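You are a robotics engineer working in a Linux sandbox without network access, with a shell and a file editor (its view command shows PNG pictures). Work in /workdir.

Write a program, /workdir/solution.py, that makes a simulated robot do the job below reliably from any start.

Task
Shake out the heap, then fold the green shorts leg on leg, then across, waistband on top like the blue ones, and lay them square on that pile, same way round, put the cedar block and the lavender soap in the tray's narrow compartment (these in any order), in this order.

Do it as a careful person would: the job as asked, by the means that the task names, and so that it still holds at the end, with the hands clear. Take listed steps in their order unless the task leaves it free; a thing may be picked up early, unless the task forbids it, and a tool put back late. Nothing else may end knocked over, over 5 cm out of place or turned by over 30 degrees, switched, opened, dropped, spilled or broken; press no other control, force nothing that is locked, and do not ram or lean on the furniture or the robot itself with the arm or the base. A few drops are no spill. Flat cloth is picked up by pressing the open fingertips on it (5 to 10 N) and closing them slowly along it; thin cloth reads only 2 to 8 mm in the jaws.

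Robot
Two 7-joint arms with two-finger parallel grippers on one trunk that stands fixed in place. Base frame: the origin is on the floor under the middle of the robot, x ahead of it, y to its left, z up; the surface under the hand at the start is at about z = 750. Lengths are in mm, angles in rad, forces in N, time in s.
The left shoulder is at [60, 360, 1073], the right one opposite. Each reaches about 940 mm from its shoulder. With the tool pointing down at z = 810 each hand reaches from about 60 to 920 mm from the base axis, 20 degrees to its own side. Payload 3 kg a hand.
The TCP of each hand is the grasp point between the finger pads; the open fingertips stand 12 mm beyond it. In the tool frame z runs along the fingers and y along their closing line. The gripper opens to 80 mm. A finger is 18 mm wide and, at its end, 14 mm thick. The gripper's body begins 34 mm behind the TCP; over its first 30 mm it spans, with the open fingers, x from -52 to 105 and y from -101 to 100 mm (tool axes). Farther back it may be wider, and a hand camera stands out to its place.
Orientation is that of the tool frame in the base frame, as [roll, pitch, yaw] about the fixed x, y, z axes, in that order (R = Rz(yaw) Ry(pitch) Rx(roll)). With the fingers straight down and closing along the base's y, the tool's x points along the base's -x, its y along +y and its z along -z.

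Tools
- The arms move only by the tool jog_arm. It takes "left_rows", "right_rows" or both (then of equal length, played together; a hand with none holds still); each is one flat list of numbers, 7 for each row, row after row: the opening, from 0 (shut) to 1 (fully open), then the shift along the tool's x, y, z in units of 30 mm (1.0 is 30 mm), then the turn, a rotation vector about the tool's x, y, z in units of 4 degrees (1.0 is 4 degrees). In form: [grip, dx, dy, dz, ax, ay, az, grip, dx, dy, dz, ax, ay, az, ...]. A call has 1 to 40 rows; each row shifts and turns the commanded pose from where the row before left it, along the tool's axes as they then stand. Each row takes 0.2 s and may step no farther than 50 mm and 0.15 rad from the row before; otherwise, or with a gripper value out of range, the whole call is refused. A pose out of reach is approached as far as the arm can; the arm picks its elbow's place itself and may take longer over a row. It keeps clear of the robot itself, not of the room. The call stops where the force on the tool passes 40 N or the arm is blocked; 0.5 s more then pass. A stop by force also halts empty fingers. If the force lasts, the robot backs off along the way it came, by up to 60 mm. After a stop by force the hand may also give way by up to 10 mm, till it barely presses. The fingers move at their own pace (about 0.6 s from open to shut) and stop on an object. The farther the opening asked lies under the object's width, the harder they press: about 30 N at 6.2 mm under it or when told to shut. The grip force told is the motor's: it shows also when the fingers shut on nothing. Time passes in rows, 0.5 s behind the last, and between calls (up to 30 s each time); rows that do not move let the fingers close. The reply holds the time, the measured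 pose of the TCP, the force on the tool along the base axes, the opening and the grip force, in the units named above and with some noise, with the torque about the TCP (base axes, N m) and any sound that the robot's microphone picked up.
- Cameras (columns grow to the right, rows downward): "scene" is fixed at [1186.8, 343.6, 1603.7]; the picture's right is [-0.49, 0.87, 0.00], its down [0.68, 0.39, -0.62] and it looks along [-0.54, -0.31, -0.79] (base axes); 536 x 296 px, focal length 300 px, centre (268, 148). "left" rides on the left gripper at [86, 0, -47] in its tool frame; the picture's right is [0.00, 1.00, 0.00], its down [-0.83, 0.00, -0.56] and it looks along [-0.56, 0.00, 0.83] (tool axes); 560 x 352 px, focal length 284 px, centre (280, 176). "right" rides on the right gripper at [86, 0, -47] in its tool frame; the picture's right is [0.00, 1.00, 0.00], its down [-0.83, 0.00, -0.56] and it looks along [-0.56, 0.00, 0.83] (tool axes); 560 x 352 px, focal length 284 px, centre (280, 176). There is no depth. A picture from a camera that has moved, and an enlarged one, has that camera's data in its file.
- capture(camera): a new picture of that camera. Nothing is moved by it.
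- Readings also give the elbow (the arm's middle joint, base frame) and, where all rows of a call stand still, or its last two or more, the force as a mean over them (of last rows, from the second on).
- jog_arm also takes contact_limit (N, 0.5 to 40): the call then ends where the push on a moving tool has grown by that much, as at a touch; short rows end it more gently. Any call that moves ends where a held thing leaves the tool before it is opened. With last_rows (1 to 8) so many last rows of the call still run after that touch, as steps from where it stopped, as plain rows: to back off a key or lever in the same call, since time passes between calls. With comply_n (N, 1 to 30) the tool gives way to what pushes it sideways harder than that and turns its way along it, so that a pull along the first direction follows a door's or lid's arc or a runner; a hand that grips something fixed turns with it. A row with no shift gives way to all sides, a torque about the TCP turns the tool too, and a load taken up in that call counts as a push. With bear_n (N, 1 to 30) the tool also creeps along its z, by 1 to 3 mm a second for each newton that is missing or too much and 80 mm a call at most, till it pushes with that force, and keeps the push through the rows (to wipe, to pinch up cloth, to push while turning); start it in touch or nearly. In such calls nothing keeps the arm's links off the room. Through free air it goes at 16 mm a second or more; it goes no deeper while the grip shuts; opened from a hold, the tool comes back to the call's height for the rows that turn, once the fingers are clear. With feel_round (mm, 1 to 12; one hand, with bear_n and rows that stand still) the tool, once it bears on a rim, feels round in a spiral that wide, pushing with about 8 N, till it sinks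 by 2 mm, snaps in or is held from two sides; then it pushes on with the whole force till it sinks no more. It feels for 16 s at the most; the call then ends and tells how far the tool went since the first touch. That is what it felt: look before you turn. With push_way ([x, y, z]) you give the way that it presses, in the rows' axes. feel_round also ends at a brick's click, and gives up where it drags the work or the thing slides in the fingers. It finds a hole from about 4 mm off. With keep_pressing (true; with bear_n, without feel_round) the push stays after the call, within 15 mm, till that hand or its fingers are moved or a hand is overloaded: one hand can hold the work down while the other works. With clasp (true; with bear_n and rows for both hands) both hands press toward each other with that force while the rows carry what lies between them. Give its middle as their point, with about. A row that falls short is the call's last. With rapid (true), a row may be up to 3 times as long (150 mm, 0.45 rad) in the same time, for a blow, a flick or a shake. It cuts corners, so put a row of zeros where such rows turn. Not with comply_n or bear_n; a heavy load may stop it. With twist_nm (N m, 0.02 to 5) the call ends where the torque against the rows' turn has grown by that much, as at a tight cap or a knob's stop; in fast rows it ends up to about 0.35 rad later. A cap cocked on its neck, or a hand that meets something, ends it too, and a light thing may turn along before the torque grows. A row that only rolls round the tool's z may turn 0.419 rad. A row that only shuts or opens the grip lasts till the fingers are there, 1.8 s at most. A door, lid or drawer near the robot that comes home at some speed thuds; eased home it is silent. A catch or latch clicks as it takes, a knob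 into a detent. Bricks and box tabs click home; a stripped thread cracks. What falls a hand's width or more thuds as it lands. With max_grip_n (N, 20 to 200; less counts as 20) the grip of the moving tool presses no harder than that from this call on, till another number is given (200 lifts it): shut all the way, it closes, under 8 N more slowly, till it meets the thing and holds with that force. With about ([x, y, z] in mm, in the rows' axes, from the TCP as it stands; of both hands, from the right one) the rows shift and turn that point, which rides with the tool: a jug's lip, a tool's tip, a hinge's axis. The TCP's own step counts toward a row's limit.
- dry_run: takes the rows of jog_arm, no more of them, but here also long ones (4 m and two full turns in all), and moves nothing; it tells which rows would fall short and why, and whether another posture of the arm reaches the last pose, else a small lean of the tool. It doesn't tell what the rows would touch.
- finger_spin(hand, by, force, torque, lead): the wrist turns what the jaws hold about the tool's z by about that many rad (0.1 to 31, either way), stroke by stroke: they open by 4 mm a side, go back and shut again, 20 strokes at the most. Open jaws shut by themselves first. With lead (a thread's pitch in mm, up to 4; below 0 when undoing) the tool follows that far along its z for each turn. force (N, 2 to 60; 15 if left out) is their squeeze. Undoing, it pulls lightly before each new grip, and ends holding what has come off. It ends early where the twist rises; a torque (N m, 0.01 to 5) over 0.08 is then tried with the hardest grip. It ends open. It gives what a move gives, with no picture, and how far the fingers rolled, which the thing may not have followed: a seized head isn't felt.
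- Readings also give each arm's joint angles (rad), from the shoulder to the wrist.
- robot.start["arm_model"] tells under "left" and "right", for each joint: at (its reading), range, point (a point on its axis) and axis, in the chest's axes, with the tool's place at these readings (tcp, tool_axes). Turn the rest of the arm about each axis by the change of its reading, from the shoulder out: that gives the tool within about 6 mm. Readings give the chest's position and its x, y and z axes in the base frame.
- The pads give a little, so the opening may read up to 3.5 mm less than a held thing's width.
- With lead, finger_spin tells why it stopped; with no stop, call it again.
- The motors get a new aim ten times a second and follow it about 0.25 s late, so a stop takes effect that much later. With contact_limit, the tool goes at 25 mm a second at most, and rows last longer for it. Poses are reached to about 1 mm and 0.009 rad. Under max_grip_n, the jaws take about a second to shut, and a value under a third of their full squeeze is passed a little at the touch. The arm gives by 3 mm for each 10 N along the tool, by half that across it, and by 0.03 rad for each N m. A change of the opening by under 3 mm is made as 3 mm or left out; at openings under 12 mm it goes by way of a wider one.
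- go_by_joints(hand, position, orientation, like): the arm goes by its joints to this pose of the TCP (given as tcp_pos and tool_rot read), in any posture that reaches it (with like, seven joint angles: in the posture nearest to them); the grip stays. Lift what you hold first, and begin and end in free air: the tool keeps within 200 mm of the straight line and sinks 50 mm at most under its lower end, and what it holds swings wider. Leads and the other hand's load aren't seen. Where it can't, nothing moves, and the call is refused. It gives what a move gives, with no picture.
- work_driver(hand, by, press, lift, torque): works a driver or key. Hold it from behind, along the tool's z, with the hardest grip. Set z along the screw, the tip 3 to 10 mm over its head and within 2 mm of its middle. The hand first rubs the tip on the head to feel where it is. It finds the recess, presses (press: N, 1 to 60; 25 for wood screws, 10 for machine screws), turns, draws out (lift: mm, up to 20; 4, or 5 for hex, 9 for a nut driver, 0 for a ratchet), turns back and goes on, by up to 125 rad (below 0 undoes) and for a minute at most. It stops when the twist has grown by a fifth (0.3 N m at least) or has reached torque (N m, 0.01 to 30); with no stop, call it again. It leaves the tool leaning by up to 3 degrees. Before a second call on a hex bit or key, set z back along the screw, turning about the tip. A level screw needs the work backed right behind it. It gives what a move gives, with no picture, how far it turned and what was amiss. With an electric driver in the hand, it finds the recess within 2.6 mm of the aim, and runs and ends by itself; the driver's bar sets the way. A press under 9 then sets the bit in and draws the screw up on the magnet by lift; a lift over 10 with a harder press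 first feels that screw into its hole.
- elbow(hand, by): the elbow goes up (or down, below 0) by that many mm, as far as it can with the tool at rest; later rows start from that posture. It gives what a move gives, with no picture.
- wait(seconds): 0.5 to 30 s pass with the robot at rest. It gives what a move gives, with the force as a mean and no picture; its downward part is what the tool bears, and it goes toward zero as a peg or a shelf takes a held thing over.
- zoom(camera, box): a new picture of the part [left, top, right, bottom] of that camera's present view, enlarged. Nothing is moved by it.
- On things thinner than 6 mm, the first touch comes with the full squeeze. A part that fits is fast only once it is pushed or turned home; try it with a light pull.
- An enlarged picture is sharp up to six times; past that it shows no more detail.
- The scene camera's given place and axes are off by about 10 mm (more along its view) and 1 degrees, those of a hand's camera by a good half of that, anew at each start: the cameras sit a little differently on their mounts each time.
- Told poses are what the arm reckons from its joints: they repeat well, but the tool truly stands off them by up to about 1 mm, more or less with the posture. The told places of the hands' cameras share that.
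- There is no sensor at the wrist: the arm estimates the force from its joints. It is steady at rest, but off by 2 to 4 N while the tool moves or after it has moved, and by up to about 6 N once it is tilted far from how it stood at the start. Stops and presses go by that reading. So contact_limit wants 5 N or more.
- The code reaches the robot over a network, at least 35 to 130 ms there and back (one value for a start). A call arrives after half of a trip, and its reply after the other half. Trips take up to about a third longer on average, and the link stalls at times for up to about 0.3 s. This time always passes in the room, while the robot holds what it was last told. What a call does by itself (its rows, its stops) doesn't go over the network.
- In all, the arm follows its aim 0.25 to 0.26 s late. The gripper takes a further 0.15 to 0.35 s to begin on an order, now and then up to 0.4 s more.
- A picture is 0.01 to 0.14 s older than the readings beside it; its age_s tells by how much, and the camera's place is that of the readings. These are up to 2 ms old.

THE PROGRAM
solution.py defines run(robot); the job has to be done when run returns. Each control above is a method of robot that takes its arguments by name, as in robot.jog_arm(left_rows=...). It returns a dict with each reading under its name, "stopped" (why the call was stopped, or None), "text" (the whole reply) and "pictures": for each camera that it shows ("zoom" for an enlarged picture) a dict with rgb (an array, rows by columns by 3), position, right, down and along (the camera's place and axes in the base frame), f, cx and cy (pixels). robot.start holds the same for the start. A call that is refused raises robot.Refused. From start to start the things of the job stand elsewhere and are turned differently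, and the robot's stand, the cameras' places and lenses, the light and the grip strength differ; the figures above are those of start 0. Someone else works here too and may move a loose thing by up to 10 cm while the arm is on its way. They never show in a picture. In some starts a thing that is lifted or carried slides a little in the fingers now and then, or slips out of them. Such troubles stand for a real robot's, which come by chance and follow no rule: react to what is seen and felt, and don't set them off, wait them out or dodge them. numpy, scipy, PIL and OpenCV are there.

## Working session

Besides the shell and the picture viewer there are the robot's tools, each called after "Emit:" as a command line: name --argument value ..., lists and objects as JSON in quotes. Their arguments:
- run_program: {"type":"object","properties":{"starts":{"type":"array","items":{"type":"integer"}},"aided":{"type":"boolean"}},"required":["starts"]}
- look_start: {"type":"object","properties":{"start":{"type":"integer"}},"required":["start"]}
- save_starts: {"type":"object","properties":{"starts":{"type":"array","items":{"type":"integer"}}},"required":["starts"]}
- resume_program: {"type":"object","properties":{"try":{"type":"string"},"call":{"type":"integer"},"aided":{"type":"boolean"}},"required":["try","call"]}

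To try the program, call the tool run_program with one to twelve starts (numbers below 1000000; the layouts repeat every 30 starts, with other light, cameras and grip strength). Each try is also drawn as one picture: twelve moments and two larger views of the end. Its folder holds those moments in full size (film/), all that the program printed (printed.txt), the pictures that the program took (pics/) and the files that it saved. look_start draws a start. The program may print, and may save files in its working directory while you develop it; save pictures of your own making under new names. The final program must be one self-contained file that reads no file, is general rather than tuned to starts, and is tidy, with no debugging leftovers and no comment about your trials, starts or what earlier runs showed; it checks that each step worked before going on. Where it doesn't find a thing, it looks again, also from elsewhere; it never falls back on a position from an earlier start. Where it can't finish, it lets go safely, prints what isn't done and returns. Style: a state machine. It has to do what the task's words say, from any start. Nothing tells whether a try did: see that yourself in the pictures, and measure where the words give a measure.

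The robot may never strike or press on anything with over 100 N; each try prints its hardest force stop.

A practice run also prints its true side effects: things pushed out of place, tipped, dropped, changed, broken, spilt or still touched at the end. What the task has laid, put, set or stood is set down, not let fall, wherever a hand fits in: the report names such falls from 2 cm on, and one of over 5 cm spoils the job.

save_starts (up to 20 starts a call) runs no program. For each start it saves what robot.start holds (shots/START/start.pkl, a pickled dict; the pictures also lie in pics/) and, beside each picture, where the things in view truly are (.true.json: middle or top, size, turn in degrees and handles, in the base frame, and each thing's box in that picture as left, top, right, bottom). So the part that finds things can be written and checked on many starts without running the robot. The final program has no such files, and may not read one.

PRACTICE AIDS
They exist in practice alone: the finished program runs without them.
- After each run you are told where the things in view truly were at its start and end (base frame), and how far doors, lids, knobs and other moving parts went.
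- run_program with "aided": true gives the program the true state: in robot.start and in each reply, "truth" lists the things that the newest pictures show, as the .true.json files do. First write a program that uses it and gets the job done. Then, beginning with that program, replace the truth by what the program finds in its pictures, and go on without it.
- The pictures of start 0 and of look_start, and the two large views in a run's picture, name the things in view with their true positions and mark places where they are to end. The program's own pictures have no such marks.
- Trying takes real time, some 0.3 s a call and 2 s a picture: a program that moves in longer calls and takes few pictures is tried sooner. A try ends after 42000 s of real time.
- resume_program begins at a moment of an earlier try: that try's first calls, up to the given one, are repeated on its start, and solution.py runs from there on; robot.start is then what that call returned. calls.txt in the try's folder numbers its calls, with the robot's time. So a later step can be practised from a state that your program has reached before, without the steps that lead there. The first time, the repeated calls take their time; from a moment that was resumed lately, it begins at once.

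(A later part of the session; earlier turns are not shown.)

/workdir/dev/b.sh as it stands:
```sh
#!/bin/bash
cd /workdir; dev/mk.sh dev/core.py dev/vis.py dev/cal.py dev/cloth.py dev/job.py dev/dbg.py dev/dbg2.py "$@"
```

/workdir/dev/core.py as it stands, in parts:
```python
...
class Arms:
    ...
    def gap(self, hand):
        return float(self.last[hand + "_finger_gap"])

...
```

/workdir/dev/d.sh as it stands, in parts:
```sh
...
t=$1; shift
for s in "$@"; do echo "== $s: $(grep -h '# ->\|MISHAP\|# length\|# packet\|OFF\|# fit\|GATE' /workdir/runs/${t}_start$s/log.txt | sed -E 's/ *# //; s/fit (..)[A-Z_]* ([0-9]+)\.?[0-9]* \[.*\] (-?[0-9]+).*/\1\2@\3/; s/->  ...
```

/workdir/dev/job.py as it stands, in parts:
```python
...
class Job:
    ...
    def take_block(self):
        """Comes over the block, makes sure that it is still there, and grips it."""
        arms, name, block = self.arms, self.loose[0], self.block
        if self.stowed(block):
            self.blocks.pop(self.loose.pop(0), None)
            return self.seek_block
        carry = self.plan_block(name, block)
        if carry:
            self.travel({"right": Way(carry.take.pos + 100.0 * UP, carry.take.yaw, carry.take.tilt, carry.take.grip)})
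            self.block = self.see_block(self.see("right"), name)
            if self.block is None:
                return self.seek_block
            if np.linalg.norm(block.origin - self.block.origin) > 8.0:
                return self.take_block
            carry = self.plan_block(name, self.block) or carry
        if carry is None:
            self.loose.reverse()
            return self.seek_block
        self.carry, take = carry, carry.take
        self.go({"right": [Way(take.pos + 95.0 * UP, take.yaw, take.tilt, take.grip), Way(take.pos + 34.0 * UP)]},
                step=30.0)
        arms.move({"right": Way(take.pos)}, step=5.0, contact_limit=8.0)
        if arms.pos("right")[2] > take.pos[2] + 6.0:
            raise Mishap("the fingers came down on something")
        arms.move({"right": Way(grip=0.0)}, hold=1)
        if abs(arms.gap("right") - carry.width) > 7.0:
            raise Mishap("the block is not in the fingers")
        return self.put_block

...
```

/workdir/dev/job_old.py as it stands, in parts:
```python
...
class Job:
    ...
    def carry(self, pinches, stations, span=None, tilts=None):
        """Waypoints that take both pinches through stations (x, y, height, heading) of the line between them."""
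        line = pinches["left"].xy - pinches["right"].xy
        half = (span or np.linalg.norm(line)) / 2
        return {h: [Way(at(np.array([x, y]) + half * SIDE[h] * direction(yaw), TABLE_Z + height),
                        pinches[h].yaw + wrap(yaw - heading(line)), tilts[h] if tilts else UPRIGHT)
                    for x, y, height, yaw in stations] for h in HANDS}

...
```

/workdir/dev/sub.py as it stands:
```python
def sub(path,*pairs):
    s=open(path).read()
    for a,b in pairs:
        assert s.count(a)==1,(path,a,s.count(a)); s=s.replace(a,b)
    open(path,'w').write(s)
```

```bash
cd /workdir; python3 - <<'E'
exec(open('dev/sub.py').read())
sub('dev/job.py',
 ("self.block.origin) > 8.0:","self.block.origin) > 20.0:"),
 ('''        if abs(arms.gap("right") - carry.width) > 7.0:''','''        if min(abs(arms.gap("right") - width) for width in (carry.width, block.size[2])) > 7.0:'''))
E
grep -H -i "stopped\|force stop" runs/02[4-9]_start*/log.txt runs/03[01]_start*/log.txt | grep -v "contact\|touch\|MISHAP" | sed -E 's#runs/##; s#/log.txt##' | cut -c1-400 | sed -E 's/\| .* (STOP|stopp|Stopp)/| \1/' | cut -c1-260 | head -40
```

```text
024_start34:[62 127.5s 1629r] spread L(532 358 1335) g4.1 f(-0 -4 -2) R(532 37 1336) g4.1 f(0 3 -2) | stopped in row 4 (right hand): the force on the tool changed by as much as was asked; the commanded pose now lies on the row's line, as far along as the tool 
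024_start34:[100 231.0s 2801r] take_block L(452 190 1264) g80.1 f(-0 0 0) R(752 -202 764) g79.6 f(-1 -2 1) | stopped in row 7 (right hand): the force on the tool passed its limit at 40 N (the readings are from after the stop); the commanded pose is now the mea
024_start34:[104 241.4s 2817r] put_block L(452 190 1264) g80.1 f(0 0 -1) R(484 -169 770) g70.2 f(0 -1 1) | stopped in row 9 (right hand): the force on the tool changed by as much as was asked; the commanded pose now lies on the row's line, as far along as the 
024_start34:[113 251.2s 2830r] take_block L(452 190 1264) g80.1 f(-1 0 -2) R(778 -326 786) g80.1 f(1 -0 2) | stopped in row 5 (right hand): the force on the tool changed by as much as was asked; the commanded pose now lies on the row's line, as far along as th
024_start34:[129 280.8s 2870r] put_block L(453 190 1264) g80.1 f(-1 0 -1) R(604 -165 772) g66.5 f(0 -1 2) | stopped in row 9 (right hand): the force on the tool changed by as much as was asked; the commanded pose now lies on the row's line, as far along as the
024_start36:[51 115.8s 1557r] spread L(534 398 1337) g4.4 f(-0 -4 -0) R(530 -17 1338) g3.2 f(1 2 -1) | stopped in row 4 (right hand): the force on the tool changed by as much as was asked; the commanded pose now lies on the row's line, as far along as the tool
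024_start36:[86 202.0s 2515r] spread L(532 346 1337) g3.6 f(0 -2 -1) R(530 35 1338) g4.1 f(1 1 -3) | stopped in row 7 (left hand): the force on the tool changed by as much as was asked; the commanded pose now lies on the row's line, as far along as the tool go
024_start36:[175 429.3s 4854r] spread L(530 354 1337) g3.9 f(0 -2 0) R(532 23 1336) g3.9 f(0 0 -1) | stopped in row 4 (right hand): the force on the tool changed by as much as was asked; the commanded pose now lies on the row's line, as far along as the tool g
024_start37:[78 155.4s 1871r] spread L(530 344 1338) g4.2 f(1 -3 0) R(531 39 1335) g4.4 f(-1 3 -1) | stopped in row 3 (left hand): the force on the tool changed by as much as was asked; the commanded pose now lies on the row's line, as far along as the tool go
024_start37:[115 255.7s 3067r] take_block L(455 189 1261) g79.9 f(2 -2 0) R(781 -172 773) g64.0 f(-1 -1 -0) | stopped in row 7 (right hand): the force on the tool changed by as much as was asked; the commanded pose now lies on the row's line, as far along as t
024_start37:[119 264.6s 3080r] put_block L(455 189 1261) g79.9 f(1 -2 0) R(504 -179 780) g41.4 f(-1 -0 -1) | stopped in row 9 (right hand): the force on the tool changed by as much as was asked; the commanded pose now lies on the row's line, as far along as th
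024_start37:[133 291.8s 3122r] put_block L(455 189 1261) g79.9 f(1 -2 1) R(625 -172 776) g66.2 f(-0 1 -1) | stopped in row 9 (right hand): the force on the tool changed by as much as was asked; the commanded pose now lies on the row's line, as far along as the
024_start38:[62 135.6s 1677r] spread L(534 340 1336) g4.1 f(2 -2 -2) R(531 22 1337) g4.6 f(0 3 -2) | stopped in row 4 (left hand): the force on the tool changed by as much as was asked; the commanded pose now lies on the row's line, as far along as the tool go
024_start38:[102 247.2s 2891r] take_block L(455 190 1260) g79.8 f(1 -2 -0) R(773 -134 765) g64.0 f(0 -1 1) | stopped in row 7 (right hand): the force on the tool changed by as much as was asked; the commanded pose now lies on the row's line, as far along as th
024_start38:[106 256.5s 2905r] put_block L(455 190 1260) g79.8 f(0 -2 0) R(489 -197 788) g40.0 f(1 0 -1) | stopped in row 5 (right hand): the force on the tool changed by as much as was asked; the commanded pose now lies on the row's line, as far along as the 
024_start38:[108 259.3s 2910r] put_block L(455 190 1260) g79.8 f(0 -1 -0) R(488 -190 788) g40.0 f(1 -1 -0) | stopped in row 5 (right hand): the force on the tool changed by as much as was asked; the commanded pose now lies on the row's line, as far along as th
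024_start38:[110 262.9s 2918r] put_block L(455 190 1260) g79.8 f(-0 -2 0) R(489 -208 771) g40.0 f(-0 -1 0) | stopped in row 9 (right hand): the force on the tool changed by as much as was asked; the commanded pose now lies on the row's line, as far along as th
024_start38:[124 290.6s 2957r] put_block L(455 190 1260) g79.8 f(0 -1 1) R(608 -186 773) g66.1 f(-0 0 0) | stopped in row 9 (right hand): the force on the tool changed by as much as was asked; the commanded pose now lies on the row's line, as far along as the 
024_start40:[51 99.2s 1249r] spread L(529 339 1338) g2.2 f(0 -4 -1) R(528 31 1338) g4.3 f(-2 2 -1) | stopped in row 3 (left hand): the force on the tool changed by as much as was asked; the commanded pose now lies on the row's line, as far along as the tool go
024_start40:[137 336.1s 3877r] spread L(531 347 1337) g4.3 f(-2 -4 -1) R(529 25 1339) g3.8 f(-3 4 -0) | stopped in row 4 (left hand): the force on the tool changed by as much as was asked; the commanded pose now lies on the row's line, as far along as the tool
024_start46:[52 108.8s 1376r] spread L(532 340 1336) g3.5 f(-2 -2 -1) R(531 20 1338) g5.9 f(0 -0 -2) | stopped in row 4 (right hand): the force on the tool changed by as much as was asked; the commanded pose now lies on the row's line, as far along as the tool
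024_start46:[93 215.5s 2533r] put_block L(454 190 1261) g79.4 f(-1 -0 -0) R(504 -193 770) g39.9 f(1 -1 2) | stopped in row 9 (right hand): the force on the tool changed by as much as was asked; the commanded pose now lies on the row's line, as far along as the
024_start46:[107 242.4s 2577r] put_block L(455 191 1261) g79.4 f(-1 -1 1) R(626 -186 773) g66.1 f(-1 -2 2) | stopped in row 9 (right hand): the force on the tool changed by as much as was asked; the commanded pose now lies on the row's line, as far along as th
024_start51:[51 114.4s 1386r] spread L(530 342 1338) g3.7 f(-0 -3 -1) R(532 5 1336) g3.9 f(-0 4 -4) | stopped in row 4 (left hand): the force on the tool changed by as much as was asked; the commanded pose now lies on the row's line, as far along as the tool g
024_start51:[91 225.1s 2560r] take_block L(455 189 1261) g80.0 f(-1 3 4) R(783 -184 765) g63.9 f(-1 -1 -2) | stopped in row 7 (right hand): the force on the tool changed by as much as was asked; the commanded pose now lies on the row's line, as far along as th
024_start51:[95 234.6s 2575r] put_block L(455 189 1261) g80.0 f(-3 1 3) R(489 -202 771) g40.0 f(-2 -1 -3) | stopped in row 9 (right hand): the force on the tool changed by as much as was asked; the commanded pose now lies on the row's line, as far along as the
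024_start51:[109 261.0s 2611r] put_block L(455 189 1261) g80.0 f(-2 1 2) R(611 -191 773) g66.0 f(1 -1 -1) | stopped in row 9 (right hand): the force on the tool changed by as much as was asked; the commanded pose now lies on the row's line, as far along as the
024_start53:[35 65.3s 828r] spread L(587 373 1337) g4.3 f(-1 -1 -1) R(582 -101 1335) g4.3 f(-0 0 -2) | stopped in row 3 (right hand): the force on the tool changed by as much as was asked; the commanded pose now lies on the row's line, as far along as the tool
024_start53:[51 105.8s 1388r] spread L(582 295 1337) g5.0 f(1 -2 -1) R(585 -23 1334) g3.7 f(2 2 -2) | stopped in row 4 (right hand): the force on the tool changed by as much as was asked; the commanded pose now lies on the row's line, as far along as the tool 
024_start53:[122 289.2s 3028r] spread L(581 292 1338) g4.7 f(-1 -3 -0) R(584 -23 1335) g4.7 f(1 2 -2) | stopped in row 3 (right hand): the force on the tool changed by as much as was asked; the commanded pose now lies on the row's line, as far along as the too
024_start53:[147 345.3s 3330r] take_corners L(458 316 767) g37.2 f(1 -0 2) R(470 -85 762) g37.2 f(2 -1 0) | stopped in row 5 (right hand): the force on the tool passed its limit at 48 N (the readings are from after the stop); the commanded pose is now the meas
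024_start53:[150 355.9s 3466r] spread L(582 338 1339) g5.9 f(1 0 -1) R(580 -67 1340) g7.8 f(-0 -0 -3) | stopped in row 5 (right hand): the force on the tool changed by as much as was asked; the commanded pose now lies on the row's line, as far along as the too
024_start53:[167 398.5s 3925r] spread L(584 334 1336) g3.4 f(0 -4 -1) R(585 -61 1336) g4.7 f(1 3 -3) | stopped in row 6 (left hand): the force on the tool changed by as much as was asked; the commanded pose now lies on the row's line, as far along as the tool 
024_start55:[51 100.8s 1298r] spread L(530 346 1338) g6.1 f(2 -4 -3) R(532 38 1336) g4.2 f(-4 4 -4) | stopped in row 4 (left hand): the force on the tool changed by as much as was asked; the commanded pose now lies on the row's line, as far along as the tool g
024_start55:[143 331.0s 4026r] spread L(533 354 1336) g3.4 f(-1 -2 -1) R(531 24 1336) g6.4 f(-2 1 -3) | stopped in row 4 (left hand): the force on the tool changed by as much as was asked; the commanded pose now lies on the row's line, as far along as the tool
024_start55:[184 429.5s 5127r] put_block L(455 187 1260) g79.8 f(2 1 -1) R(505 -179 773) g40.3 f(-3 1 -2) | stopped in row 9 (right hand): the force on the tool changed by as much as was asked; the commanded pose now lies on the row's line, as far along as the
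024_start55:[198 455.8s 5180r] put_block L(454 187 1260) g79.8 f(1 -1 0) R(624 -171 775) g66.3 f(-2 -0 -1) | stopped in row 9 (right hand): the force on the tool changed by as much as was asked; the commanded pose now lies on the row's line, as far along as th
024_start56:[62 124.6s 1704r] spread L(532 336 1338) g3.6 f(0 -3 -0) R(533 15 1335) g5.2 f(-0 5 1) | stopped in row 4 (right hand): the force on the tool changed by as much as was asked; the commanded pose now lies on the row's line, as far along as the tool g
024_start56:[151 357.7s 4276r] spread L(533 338 1336) g4.1 f(0 -2 -1) R(531 14 1337) g5.7 f(-0 3 -2) | stopped in row 4 (left hand): the force on the tool changed by as much as was asked; the commanded pose now lies on the row's line, as far along as the tool 
024_start58:[62 133.8s 1931r] spread L(529 375 1337) g7.4 f(0 -2 -3) R(533 22 1336) g5.0 f(1 2 -0) | stopped in row 4 (left hand): the force on the tool changed by as much as was asked; the commanded pose now lies on the row's line, as far along as the tool go
```

```bash
cd /workdir; grep -H "passed its limit" runs/02[0-9]_start*/log.txt runs/03[0-3]_start*/log.txt | sed -E 's#runs/##; s#/log.txt:\[([0-9]+) [^]]*\]# \1#; s/ f\([^)]*\)//g; s/\|.*stopped in row ([0-9]+) \(([a-z]+) hand\).*limit at ([0-9]+) N.*/row\1 \2 \3N/' | cut -c1-130; grep -c "take_corners\|fold_\|lift_heap\|take_tail\|change_hold" runs/02[0-9]_start*/log.txt | wc -l; grep -h "hardest\|force" runs/032_start125/printed.txt
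```

```text
021_start15 119 take_corners L(411 391 762) g36.2 R(395 57 765) g37.1 row5 left 58N
021_start3 14 lift_heap L(471 140 762) g16.4 R(534 -340 1126) g80.1 row6 left 40N
021_start6 114 lift_heap L(805 -51 766) g3.9 R(533 -339 1124) g80.0 row7 left 40N
022_start4 63 lift_heap L(828 -23 765) g2.2 R(536 -339 1125) g79.5 row7 left 56N
024_start34 100 take_block L(452 190 1264) g80.1 R(752 -202 764) g79.6 row7 right 40N
024_start53 147 take_corners L(458 316 767) g37.2 R(470 -85 762) g37.2 row5 right 48N
024_start58 175 take_block L(453 190 1265) g79.6 R(739 -140 765) g80.0 row7 right 40N
024_start59 128 take_tail L(561 361 1236) g5.5 R(564 29 763) g4.2 row7 right 40N
026_start62 197 change_hold L(541 113 762) g17.1 R(481 -314 991) g80.0 row6 left 40N
026_start77 95 lift_heap L(538 301 762) g37.2 R(535 -338 1123) g79.8 row5 left 40N
031_start54 25 change_hold L(574 68 762) g19.1 R(480 -313 995) g80.0 row6 left 40N
031_start54 128 take_corners L(389 387 764) g3.6 R(376 57 764) g4.0 row7 left 47N
031_start54 163 take_corners L(408 374 763) g3.8 R(389 47 764) g4.2 row7 left 66N
031_start93 110 take_corners L(408 295 764) g56.7 R(429 -13 763) g56.7 row4 right 40N
54
```

```bash
cd /workdir; dev/b.sh dev/e12m.py && NEAR=-40 timeout 500 python3 dev/mock.py 1 | grep -v WRIST | tail -5; dev/mk.sh dev/core.py dev/vis.py dev/cal.py dev/cloth.py dev/job.py; cp solution.py dev/clean_B.py; diff dev/clean_A.py dev/clean_B.py; awk 'length>120' solution.py | head
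```

```text
The job is done.
clock 562.9999999999999 calls 341
774c774
< def plan_carry(block, spot, floor, near_block, near_spot):
---
> def plan_carry(block, tips_height, spot, floor, near_block, near_spot):
783c783
<         pos = at(block.origin, TABLE_Z + TIP + 5.0 + opening / 2 * np.sin(np.radians(side)))
---
>         pos = at(block.origin, TABLE_Z + tips_height + TIP + opening / 2 * np.sin(np.radians(side)))
974c974
<         """The block as the picture shows it, on the table or in the narrow compartment."""
---
>         """The block as the picture shows it: on the table, in the narrow compartment or on its wall."""
976,977c976,980
<         return (self.note_blocks(pic).get(name)
<                 or find_block(pic, name, grid, self.narrow().distance(grid.xy) < 12.0, TABLE_Z + TRAY_FLOOR))
---
>         allowed = (self.tray.distance(grid.xy) > 0.0) | (self.narrow().distance(grid.xy) < 12.0)
>         block = self.note_blocks(pic).get(name)
>         if block and self.tray.distance(block.corners()).min() > 4.0:
>             return block
>         return find_block(pic, name, grid, allowed, TABLE_Z + TRAY_FLOOR) or block
985c988
<         return block is not None and self.narrow().distance(block.corners()).max() < 5.0
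---
>         return block is not None and self.narrow().distance(block.corners()).max() < 2.5
1395c1398,1399
<         self.neat = off < tolerance and gap < 8.5 and self.cloth.overhang(PACKET, frame) < 15.0
---
>         flat = gap < 8.5 and self.cloth.area > 0.92 * PACKET.area
>         self.neat = off < tolerance and flat and self.cloth.overhang(PACKET, frame) < 15.0
1405c1409
<         others = [self.tray, self.stack(40.0)] + [box for other, box in self.blocks.items() if other != name]
---
>         others = [self.stack(40.0)] + [box for other, box in self.blocks.items() if other != name]
1408,1409c1412,1418
<         return (plan_carry(block, spot, TRAY_FLOOR, others, [self.stack(48.0)])
<                 or plan_carry(block, clear, 0.0, others, others))
---
>         # A block that leans on the tray's wall is gripped above the rim.
>         for tips_height, near in ((5.0, others + [self.tray]), (TRAY[2] + 3.0, others)):
>             carry = (plan_carry(block, tips_height, spot, TRAY_FLOOR, near, [self.stack(48.0)])
>                      or plan_carry(block, tips_height, clear, 0.0, near, near))
>             if carry:
>                 return carry
>         return None
1444c1453
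<             if np.linalg.norm(block.origin - self.block.origin) > 8.0:
---
>             if np.linalg.norm(block.origin - self.block.origin) > 20.0:
1457c1466
<         if abs(arms.gap("right") - carry.width) > 7.0:
---
>         if min(abs(arms.gap("right") - width) for width in (carry.width, block.size[2])) > 7.0:
1466c1475
<         beside = max(start[1], end[1], TRAY[1] / 2 + 30.0)
---
>         beside = max(start[1], end[1], TRAY[1] / 2 + 45.0)
```

Emit:
run_program --starts '[151,153,154,156,158,160,162,163,165,167,169,170]'

```text
start 151: the program ran to its end; ended at 323 s after 155 calls; force stops 0; side effects: none; picture: runs/034_start151/film.png
truly, at the start (base frame, mm): green shorts middle [576.0, 117.0, 781.0], its own corners (two of the hem, then the upper outer ends) [[530.0, 158.0, 751.0], [550.0, 50.0, 751.0], [561.0, 39.0, 783.0], [470.0, 115.0, 752.0]], the middle of its top edge [610.0, 37.0, 807.0], 22% lying open; cedar block middle [778.0, -206.0, 761.0], turned -113.0 degrees; tray's narrow compartment top [556.0, -186.0, 756.0], turned -90.0 degrees; lavender soap middle [781.0, -307.0, 762.0], turned -97.0 degrees; folded blue shorts middle [555.0, -400.0, 780.0], turned -90.0 degrees; pine linen tray middle [555.0, -355.0, 762.0], turned -90.0 degrees; folded blue shorts middle [539.0, -412.0, 764.0], turned -91.0 degrees
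truly, at the end (base frame, mm): green shorts middle [532.0, -378.0, 800.0], its own corners (two of the hem, then the upper outer ends) [[561.0, -528.0, 793.0], [600.0, -523.0, 803.0], [672.0, -405.0, 790.0], [682.0, -440.0, 801.0]], the middle of its top edge [682.0, -270.0, 805.0], 29% lying open; cedar block middle [511.0, -182.0, 767.0], turned -90.0 degrees; tray's narrow compartment top [556.0, -186.0, 756.0], turned -90.0 degrees; lavender soap middle [632.0, -181.0, 768.0], turned -1.0 degrees; folded blue shorts middle [555.0, -400.0, 780.0], turned -90.0 degrees; folded blue shorts middle [539.0, -412.0, 764.0], turned -91.0 degrees; pine linen tray middle [555.0, -355.0, 762.0], turned -90.0 degrees
The job is done.

start 153: the program ran to its end; ended at 280 s after 128 calls; force stops 1, the hardest at 40 N; side effects: none; picture: runs/034_start153/film.png
truly, at the start (base frame, mm): green shorts middle [584.0, 103.0, 781.0], its own corners (two of the hem, then the upper outer ends) [[630.0, 62.0, 751.0], [610.0, 169.0, 751.0], [600.0, 181.0, 783.0], [690.0, 105.0, 752.0]], the middle of its top edge [550.0, 183.0, 807.0], 22% lying open; cedar block middle [792.0, -179.0, 761.0], turned -70.0 degrees; tray's narrow compartment top [550.0, -181.0, 756.0], turned -90.0 degrees; lavender soap middle [797.0, -331.0, 762.0], turned -102.0 degrees; pine linen tray middle [550.0, -350.0, 762.0], turned -90.0 degrees; folded blue shorts middle [551.0, -395.0, 780.0], turned -89.0 degrees; folded blue shorts middle [535.0, -407.0, 764.0], turned -91.0 degrees
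truly, at the end (base frame, mm): green shorts middle [530.0, -373.0, 800.0], its own corners (two of the hem, then the upper outer ends) [[602.0, -521.0, 800.0], [569.0, -511.0, 790.0], [669.0, -432.0, 817.0], [686.0, -426.0, 797.0]], the middle of its top edge [679.0, -253.0, 796.0], 28% lying open; cedar block middle [506.0, -180.0, 767.0], turned -90.0 degrees; tray's narrow compartment top [550.0, -181.0, 756.0], turned -90.0 degrees; lavender soap middle [626.0, -171.0, 768.0], turned 0.0 degrees; folded blue shorts middle [551.0, -395.0, 780.0], turned -89.0 degrees; folded blue shorts middle [535.0, -407.0, 764.0], turned -91.0 degrees; pine linen tray middle [550.0, -350.0, 762.0], turned -90.0 degrees
The job is done.

start 154: the program ran to its end; ended at 255 s after 118 calls; force stops 0; side effects: none; picture: runs/034_start154/film.png
truly, at the start (base frame, mm): green shorts middle [576.0, 117.0, 781.0], its own corners (two of the hem, then the upper outer ends) [[530.0, 158.0, 751.0], [550.0, 50.0, 751.0], [561.0, 39.0, 783.0], [470.0, 115.0, 752.0]], the middle of its top edge [610.0, 37.0, 807.0], 22% lying open; cedar block middle [753.0, -202.0, 761.0], turned -86.0 degrees; tray's narrow compartment top [528.0, -178.0, 756.0], turned -88.0 degrees; lavender soap middle [777.0, -324.0, 762.0], turned -96.0 degrees; folded blue shorts middle [537.0, -391.0, 780.0], turned -87.0 degrees; pine linen tray middle [534.0, -347.0, 762.0], turned -88.0 degrees; folded blue shorts middle [522.0, -402.0, 764.0], turned -89.0 degrees
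truly, at the end (base frame, mm): green shorts middle [518.0, -380.0, 800.0], its own corners (two of the hem, then the upper outer ends) [[574.0, -526.0, 797.0], [565.0, -522.0, 805.0], [671.0, -431.0, 789.0], [659.0, -443.0, 821.0]], the middle of its top edge [667.0, -281.0, 808.0], 28% lying open; cedar block middle [483.0, -167.0, 767.0], turned -178.0 degrees; tray's narrow compartment top [528.0, -178.0, 756.0], turned -88.0 degrees; lavender soap middle [603.0, -174.0, 768.0], turned -88.0 degrees; folded blue shorts middle [537.0, -391.0, 780.0], turned -87.0 degrees; folded blue shorts middle [521.0, -402.0, 764.0], turned -89.0 degrees; pine linen tray middle [534.0, -347.0, 762.0], turned -88.0 degrees
The job is done.

start 156: the program ran to its end; ended at 351 s after 168 calls; force stops 0; side effects: none; picture: runs/034_start156/film.png
truly, at the start (base frame, mm): green shorts middle [586.0, 105.0, 781.0], its own corners (two of the hem, then the upper outer ends) [[633.0, 90.0, 751.0], [623.0, 212.0, 751.0], [514.0, 225.0, 755.0], [488.0, 66.0, 752.0]], the middle of its top edge [561.0, 175.0, 751.0], 19% lying open; cedar block middle [767.0, -153.0, 761.0], turned -82.0 degrees; tray's narrow compartment top [550.0, -181.0, 756.0], turned -90.0 degrees; lavender soap middle [800.0, -298.0, 762.0], turned -70.0 degrees; folded blue shorts middle [551.0, -395.0, 780.0], turned -89.0 degrees; pine linen tray middle [550.0, -350.0, 762.0], turned -90.0 degrees; folded blue shorts middle [535.0, -407.0, 764.0], turned -91.0 degrees
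truly, at the end (base frame, mm): green shorts middle [537.0, -374.0, 800.0], its own corners (two of the hem, then the upper outer ends) [[645.0, -476.0, 801.0], [590.0, -523.0, 792.0], [670.0, -440.0, 818.0], [676.0, -414.0, 791.0]], the middle of its top edge [681.0, -263.0, 812.0], 29% lying open; cedar block middle [506.0, -182.0, 767.0], turned -91.0 degrees; tray's narrow compartment top [550.0, -181.0, 756.0], turned -90.0 degrees; lavender soap middle [626.0, -177.0, 768.0], turned 90.0 degrees; folded blue shorts middle [551.0, -395.0, 780.0], turned -89.0 degrees; folded blue shorts middle [535.0, -407.0, 764.0], turned -91.0 degrees; pine linen tray middle [550.0, -350.0, 762.0], turned -90.0 degrees
The job is done.

start 158: the program ran to its end; ended at 596 s after 273 calls; force stops 0; side effects: none; picture: runs/034_start158/film.png
truly, at the start (base frame, mm): green shorts middle [584.0, 103.0, 781.0], its own corners (two of the hem, then the upper outer ends) [[630.0, 62.0, 751.0], [610.0, 169.0, 751.0], [600.0, 181.0, 783.0], [690.0, 105.0, 752.0]], the middle of its top edge [550.0, 183.0, 807.0], 22% lying open; cedar block middle [771.0, -129.0, 761.0], turned -80.0 degrees; tray's narrow compartment top [533.0, -198.0, 756.0], turned -88.0 degrees; lavender soap middle [764.0, -270.0, 762.0], turned -82.0 degrees; folded blue shorts middle [543.0, -411.0, 780.0], turned -87.0 degrees; pine linen tray middle [540.0, -367.0, 762.0], turned -88.0 degrees; folded blue shorts middle [527.0, -421.0, 764.0], turned -89.0 degrees
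truly, at the end (base frame, mm): green shorts middle [521.0, -385.0, 800.0], its own corners (two of the hem, then the upper outer ends) [[621.0, -528.0, 801.0], [557.0, -508.0, 789.0], [664.0, -416.0, 815.0], [667.0, -426.0, 792.0]], the middle of its top edge [657.0, -268.0, 799.0], 28% lying open; cedar block middle [487.0, -201.0, 767.0], turned -88.0 degrees; tray's narrow compartment top [533.0, -198.0, 756.0], turned -88.0 degrees; lavender soap middle [607.0, -185.0, 768.0], turned 1.0 degrees; folded blue shorts middle [542.0, -411.0, 780.0], turned -87.0 degrees; folded blue shorts middle [527.0, -421.0, 764.0], turned -89.0 degrees; pine linen tray middle [540.0, -367.0, 762.0], turned -88.0 degrees
The job is done.

start 160: the program ran to its end; ended at 507 s after 230 calls; force stops 0; side effects: none; picture: runs/034_start160/film.png
truly, at the start (base frame, mm): green shorts middle [576.0, 117.0, 781.0], its own corners (two of the hem, then the upper outer ends) [[530.0, 158.0, 751.0], [550.0, 50.0, 751.0], [561.0, 39.0, 783.0], [470.0, 115.0, 752.0]], the middle of its top edge [610.0, 37.0, 807.0], 22% lying open; cedar block middle [790.0, -131.0, 761.0], turned -54.0 degrees; tray's narrow compartment top [534.0, -181.0, 756.0], turned -90.0 degrees; lavender soap middle [765.0, -266.0, 762.0], turned -127.0 degrees; folded blue shorts middle [535.0, -395.0, 780.0], turned -89.0 degrees; pine linen tray middle [534.0, -350.0, 762.0], turned -90.0 degrees; folded blue shorts middle [518.0, -407.0, 764.0], turned -91.0 degrees
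truly, at the end (base frame, mm): green shorts middle [523.0, -376.0, 799.0], its own corners (two of the hem, then the upper outer ends) [[598.0, -515.0, 800.0], [567.0, -497.0, 790.0], [650.0, -465.0, 801.0], [680.0, -411.0, 787.0]], the middle of its top edge [673.0, -280.0, 820.0], 29% lying open; cedar block middle [491.0, -180.0, 767.0], turned -90.0 degrees; tray's narrow compartment top [534.0, -181.0, 756.0], turned -90.0 degrees; lavender soap middle [609.0, -184.0, 768.0], turned -92.0 degrees; folded blue shorts middle [533.0, -394.0, 780.0], turned -89.0 degrees; folded blue shorts middle [518.0, -407.0, 764.0], turned -91.0 degrees; pine linen tray middle [534.0, -350.0, 762.0], turned -90.0 degrees
The job is done.

start 162: the program ran to its end; ended at 285 s after 129 calls; force stops 0; side effects: none; picture: runs/034_start162/film.png
truly, at the start (base frame, mm): green shorts middle [584.0, 103.0, 781.0], its own corners (two of the hem, then the upper outer ends) [[630.0, 62.0, 751.0], [610.0, 169.0, 751.0], [600.0, 181.0, 783.0], [690.0, 105.0, 752.0]], the middle of its top edge [550.0, 183.0, 807.0], 22% lying open; cedar block middle [765.0, -128.0, 761.0], turned -66.0 degrees; tray's narrow compartment top [534.0, -219.0, 756.0], turned -91.0 degrees; lavender soap middle [777.0, -263.0, 762.0], turned -77.0 degrees; folded blue shorts middle [534.0, -433.0, 780.0], turned -90.0 degrees; pine linen tray middle [533.0, -388.0, 762.0], turned -91.0 degrees; folded blue shorts middle [517.0, -445.0, 764.0], turned -91.0 degrees
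truly, at the end (base frame, mm): green shorts middle [519.0, -414.0, 800.0], its own corners (two of the hem, then the upper outer ends) [[537.0, -561.0, 791.0], [592.0, -535.0, 795.0], [675.0, -454.0, 792.0], [663.0, -477.0, 802.0]], the middle of its top edge [666.0, -303.0, 821.0], 29% lying open; cedar block middle [489.0, -221.0, 767.0], turned -90.0 degrees; tray's narrow compartment top [534.0, -219.0, 756.0], turned -91.0 degrees; lavender soap middle [609.0, -220.0, 768.0], turned 90.0 degrees; folded blue shorts middle [534.0, -433.0, 780.0], turned -90.0 degrees; folded blue shorts middle [517.0, -445.0, 764.0], turned -91.0 degrees; pine linen tray middle [533.0, -388.0, 762.0], turned -91.0 degrees
The job is done.

start 163: the program ran to its end; ended at 296 s after 145 calls; force stops 0; side effects: none; picture: runs/034_start163/film.png
truly, at the start (base frame, mm): green shorts middle [584.0, 103.0, 781.0], its own corners (two of the hem, then the upper outer ends) [[630.0, 62.0, 751.0], [610.0, 169.0, 751.0], [600.0, 181.0, 783.0], [690.0, 105.0, 752.0]], the middle of its top edge [550.0, 183.0, 807.0], 22% lying open; cedar block middle [771.0, -184.0, 761.0], turned -79.0 degrees; tray's narrow compartment top [550.0, -181.0, 756.0], turned -90.0 degrees; lavender soap middle [781.0, -331.0, 762.0], turned -108.0 degrees; pine linen tray middle [550.0, -350.0, 762.0], turned -90.0 degrees; folded blue shorts middle [551.0, -395.0, 780.0], turned -89.0 degrees; folded blue shorts middle [535.0, -407.0, 764.0], turned -91.0 degrees
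truly, at the end (base frame, mm): green shorts middle [531.0, -372.0, 800.0], its own corners (two of the hem, then the upper outer ends) [[625.0, -484.0, 792.0], [574.0, -526.0, 801.0], [687.0, -419.0, 807.0], [666.0, -444.0, 794.0]], the middle of its top edge [687.0, -268.0, 789.0], 30% lying open; cedar block middle [507.0, -171.0, 767.0], turned 180.0 degrees; tray's narrow compartment top [550.0, -181.0, 756.0], turned -90.0 degrees; lavender soap middle [626.0, -175.0, 768.0], turned 0.0 degrees; folded blue shorts middle [551.0, -395.0, 780.0], turned -89.0 degrees; folded blue shorts middle [535.0, -407.0, 764.0], turned -91.0 degrees; pine linen tray middle [550.0, -350.0, 762.0], turned -90.0 degrees
The job is done.

start 165: the program ran to its end; ended at 432 s after 202 calls; force stops 0; side effects: none; picture: runs/034_start165/film.png
truly, at the start (base frame, mm): green shorts middle [584.0, 103.0, 781.0], its own corners (two of the hem, then the upper outer ends) [[630.0, 62.0, 751.0], [610.0, 169.0, 751.0], [600.0, 181.0, 783.0], [690.0, 105.0, 752.0]], the middle of its top edge [550.0, 183.0, 807.0], 22% lying open; cedar block middle [789.0, -136.0, 761.0], turned -120.0 degrees; tray's narrow compartment top [537.0, -184.0, 756.0], turned -91.0 degrees; lavender soap middle [775.0, -329.0, 762.0], turned -107.0 degrees; folded blue shorts middle [536.0, -397.0, 780.0], turned -90.0 degrees; pine linen tray middle [535.0, -353.0, 762.0], turned -91.0 degrees; folded blue shorts middle [520.0, -410.0, 764.0], turned -91.0 degrees
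truly, at the end (base frame, mm): green shorts middle [522.0, -374.0, 799.0], its own corners (two of the hem, then the upper outer ends) [[560.0, -514.0, 792.0], [595.0, -511.0, 798.0], [677.0, -429.0, 795.0], [672.0, -414.0, 815.0]], the middle of its top edge [674.0, -248.0, 804.0], 29% lying open; cedar block middle [495.0, -177.0, 767.0], turned 178.0 degrees; tray's narrow compartment top [537.0, -184.0, 756.0], turned -91.0 degrees; lavender soap middle [613.0, -193.0, 777.0], turned 90.0 degrees; folded blue shorts middle [536.0, -397.0, 780.0], turned -90.0 degrees; folded blue shorts middle [520.0, -410.0, 764.0], turned -91.0 degrees; pine linen tray middle [535.0, -353.0, 762.0], turned -91.0 degrees
The job is done.

start 167: the program ran to its end; ended at 268 s after 125 calls; force stops 0; side effects: none; picture: runs/034_start167/film.png
truly, at the start (base frame, mm): green shorts middle [576.0, 117.0, 781.0], its own corners (two of the hem, then the upper outer ends) [[530.0, 158.0, 751.0], [550.0, 50.0, 751.0], [561.0, 39.0, 783.0], [470.0, 115.0, 752.0]], the middle of its top edge [610.0, 37.0, 807.0], 22% lying open; cedar block middle [772.0, -179.0, 761.0], turned -75.0 degrees; tray's narrow compartment top [535.0, -210.0, 756.0], turned -90.0 degrees; lavender soap middle [754.0, -272.0, 762.0], turned -101.0 degrees; folded blue shorts middle [536.0, -423.0, 780.0], turned -89.0 degrees; pine linen tray middle [535.0, -379.0, 762.0], turned -90.0 degrees; folded blue shorts middle [520.0, -435.0, 764.0], turned -91.0 degrees
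truly, at the end (base frame, mm): green shorts middle [510.0, -404.0, 802.0], its own corners (two of the hem, then the upper outer ends) [[538.0, -528.0, 790.0], [594.0, -527.0, 796.0], [653.0, -447.0, 790.0], [647.0, -471.0, 811.0]], the middle of its top edge [655.0, -301.0, 820.0], 28% lying open; cedar block middle [490.0, -211.0, 767.0], turned -89.0 degrees; tray's narrow compartment top [535.0, -210.0, 756.0], turned -90.0 degrees; lavender soap middle [609.0, -200.0, 768.0], turned 0.0 degrees; folded blue shorts middle [536.0, -423.0, 780.0], turned -89.0 degrees; folded blue shorts middle [520.0, -435.0, 764.0], turned -91.0 degrees; pine linen tray middle [535.0, -379.0, 762.0], turned -90.0 degrees
The job is done.

start 169: the program ran to its end; ended at 299 s after 132 calls; force stops 0; side effects: none; picture: runs/034_start169/film.png
truly, at the start (base frame, mm): green shorts middle [576.0, 117.0, 781.0], its own corners (two of the hem, then the upper outer ends) [[530.0, 158.0, 751.0], [550.0, 50.0, 751.0], [561.0, 39.0, 783.0], [470.0, 115.0, 752.0]], the middle of its top edge [610.0, 37.0, 807.0], 22% lying open; cedar block middle [793.0, -132.0, 761.0], turned -108.0 degrees; tray's narrow compartment top [545.0, -177.0, 756.0], turned -92.0 degrees; lavender soap middle [783.0, -314.0, 762.0], turned -70.0 degrees; folded blue shorts middle [537.0, -390.0, 780.0], turned -92.0 degrees; pine linen tray middle [538.0, -345.0, 762.0], turned -92.0 degrees; folded blue shorts middle [520.0, -400.0, 764.0], turned -93.0 degrees
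truly, at the end (base frame, mm): green shorts middle [521.0, -369.0, 802.0], its own corners (two of the hem, then the upper outer ends) [[583.0, -495.0, 791.0], [548.0, -525.0, 795.0], [659.0, -450.0, 799.0], [660.0, -391.0, 789.0]], the middle of its top edge [671.0, -272.0, 804.0], 28% lying open; cedar block middle [500.0, -178.0, 767.0], turned 88.0 degrees; tray's narrow compartment top [545.0, -177.0, 756.0], turned -92.0 degrees; lavender soap middle [620.0, -167.0, 768.0], turned -173.0 degrees; folded blue shorts middle [537.0, -390.0, 780.0], turned -92.0 degrees; folded blue shorts middle [520.0, -400.0, 764.0], turned -93.0 degrees; pine linen tray middle [538.0, -345.0, 762.0], turned -92.0 degrees
The job is done.

start 170: the program ran to its end; ended at 295 s after 132 calls; force stops 0; side effects: none; picture: runs/034_start170/film.png
truly, at the start (base frame, mm): green shorts middle [584.0, 103.0, 781.0], its own corners (two of the hem, then the upper outer ends) [[630.0, 62.0, 751.0], [610.0, 169.0, 751.0], [600.0, 181.0, 783.0], [690.0, 105.0, 752.0]], the middle of its top edge [550.0, 183.0, 807.0], 22% lying open; cedar block middle [768.0, -182.0, 761.0], turned -74.0 degrees; tray's narrow compartment top [532.0, -218.0, 756.0], turned -91.0 degrees; lavender soap middle [796.0, -308.0, 762.0], turned -123.0 degrees; folded blue shorts middle [530.0, -432.0, 780.0], turned -90.0 degrees; pine linen tray middle [530.0, -387.0, 762.0], turned -91.0 degrees; folded blue shorts middle [514.0, -444.0, 764.0], turned -92.0 degrees
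truly, at the end (base frame, mm): green shorts middle [502.0, -410.0, 802.0], its own corners (two of the hem, then the upper outer ends) [[536.0, -557.0, 800.0], [571.0, -546.0, 796.0], [617.0, -459.0, 790.0], [647.0, -470.0, 798.0]], the middle of its top edge [653.0, -293.0, 801.0], 28% lying open; cedar block middle [487.0, -217.0, 767.0], turned -91.0 degrees; tray's narrow compartment top [532.0, -218.0, 756.0], turned -91.0 degrees; lavender soap middle [606.0, -210.0, 768.0], turned -1.0 degrees; folded blue shorts middle [530.0, -432.0, 780.0], turned -90.0 degrees; folded blue shorts middle [514.0, -444.0, 764.0], turned -92.0 degrees; pine linen tray middle [530.0, -387.0, 762.0], turned -91.0 degrees
The job is done.
```

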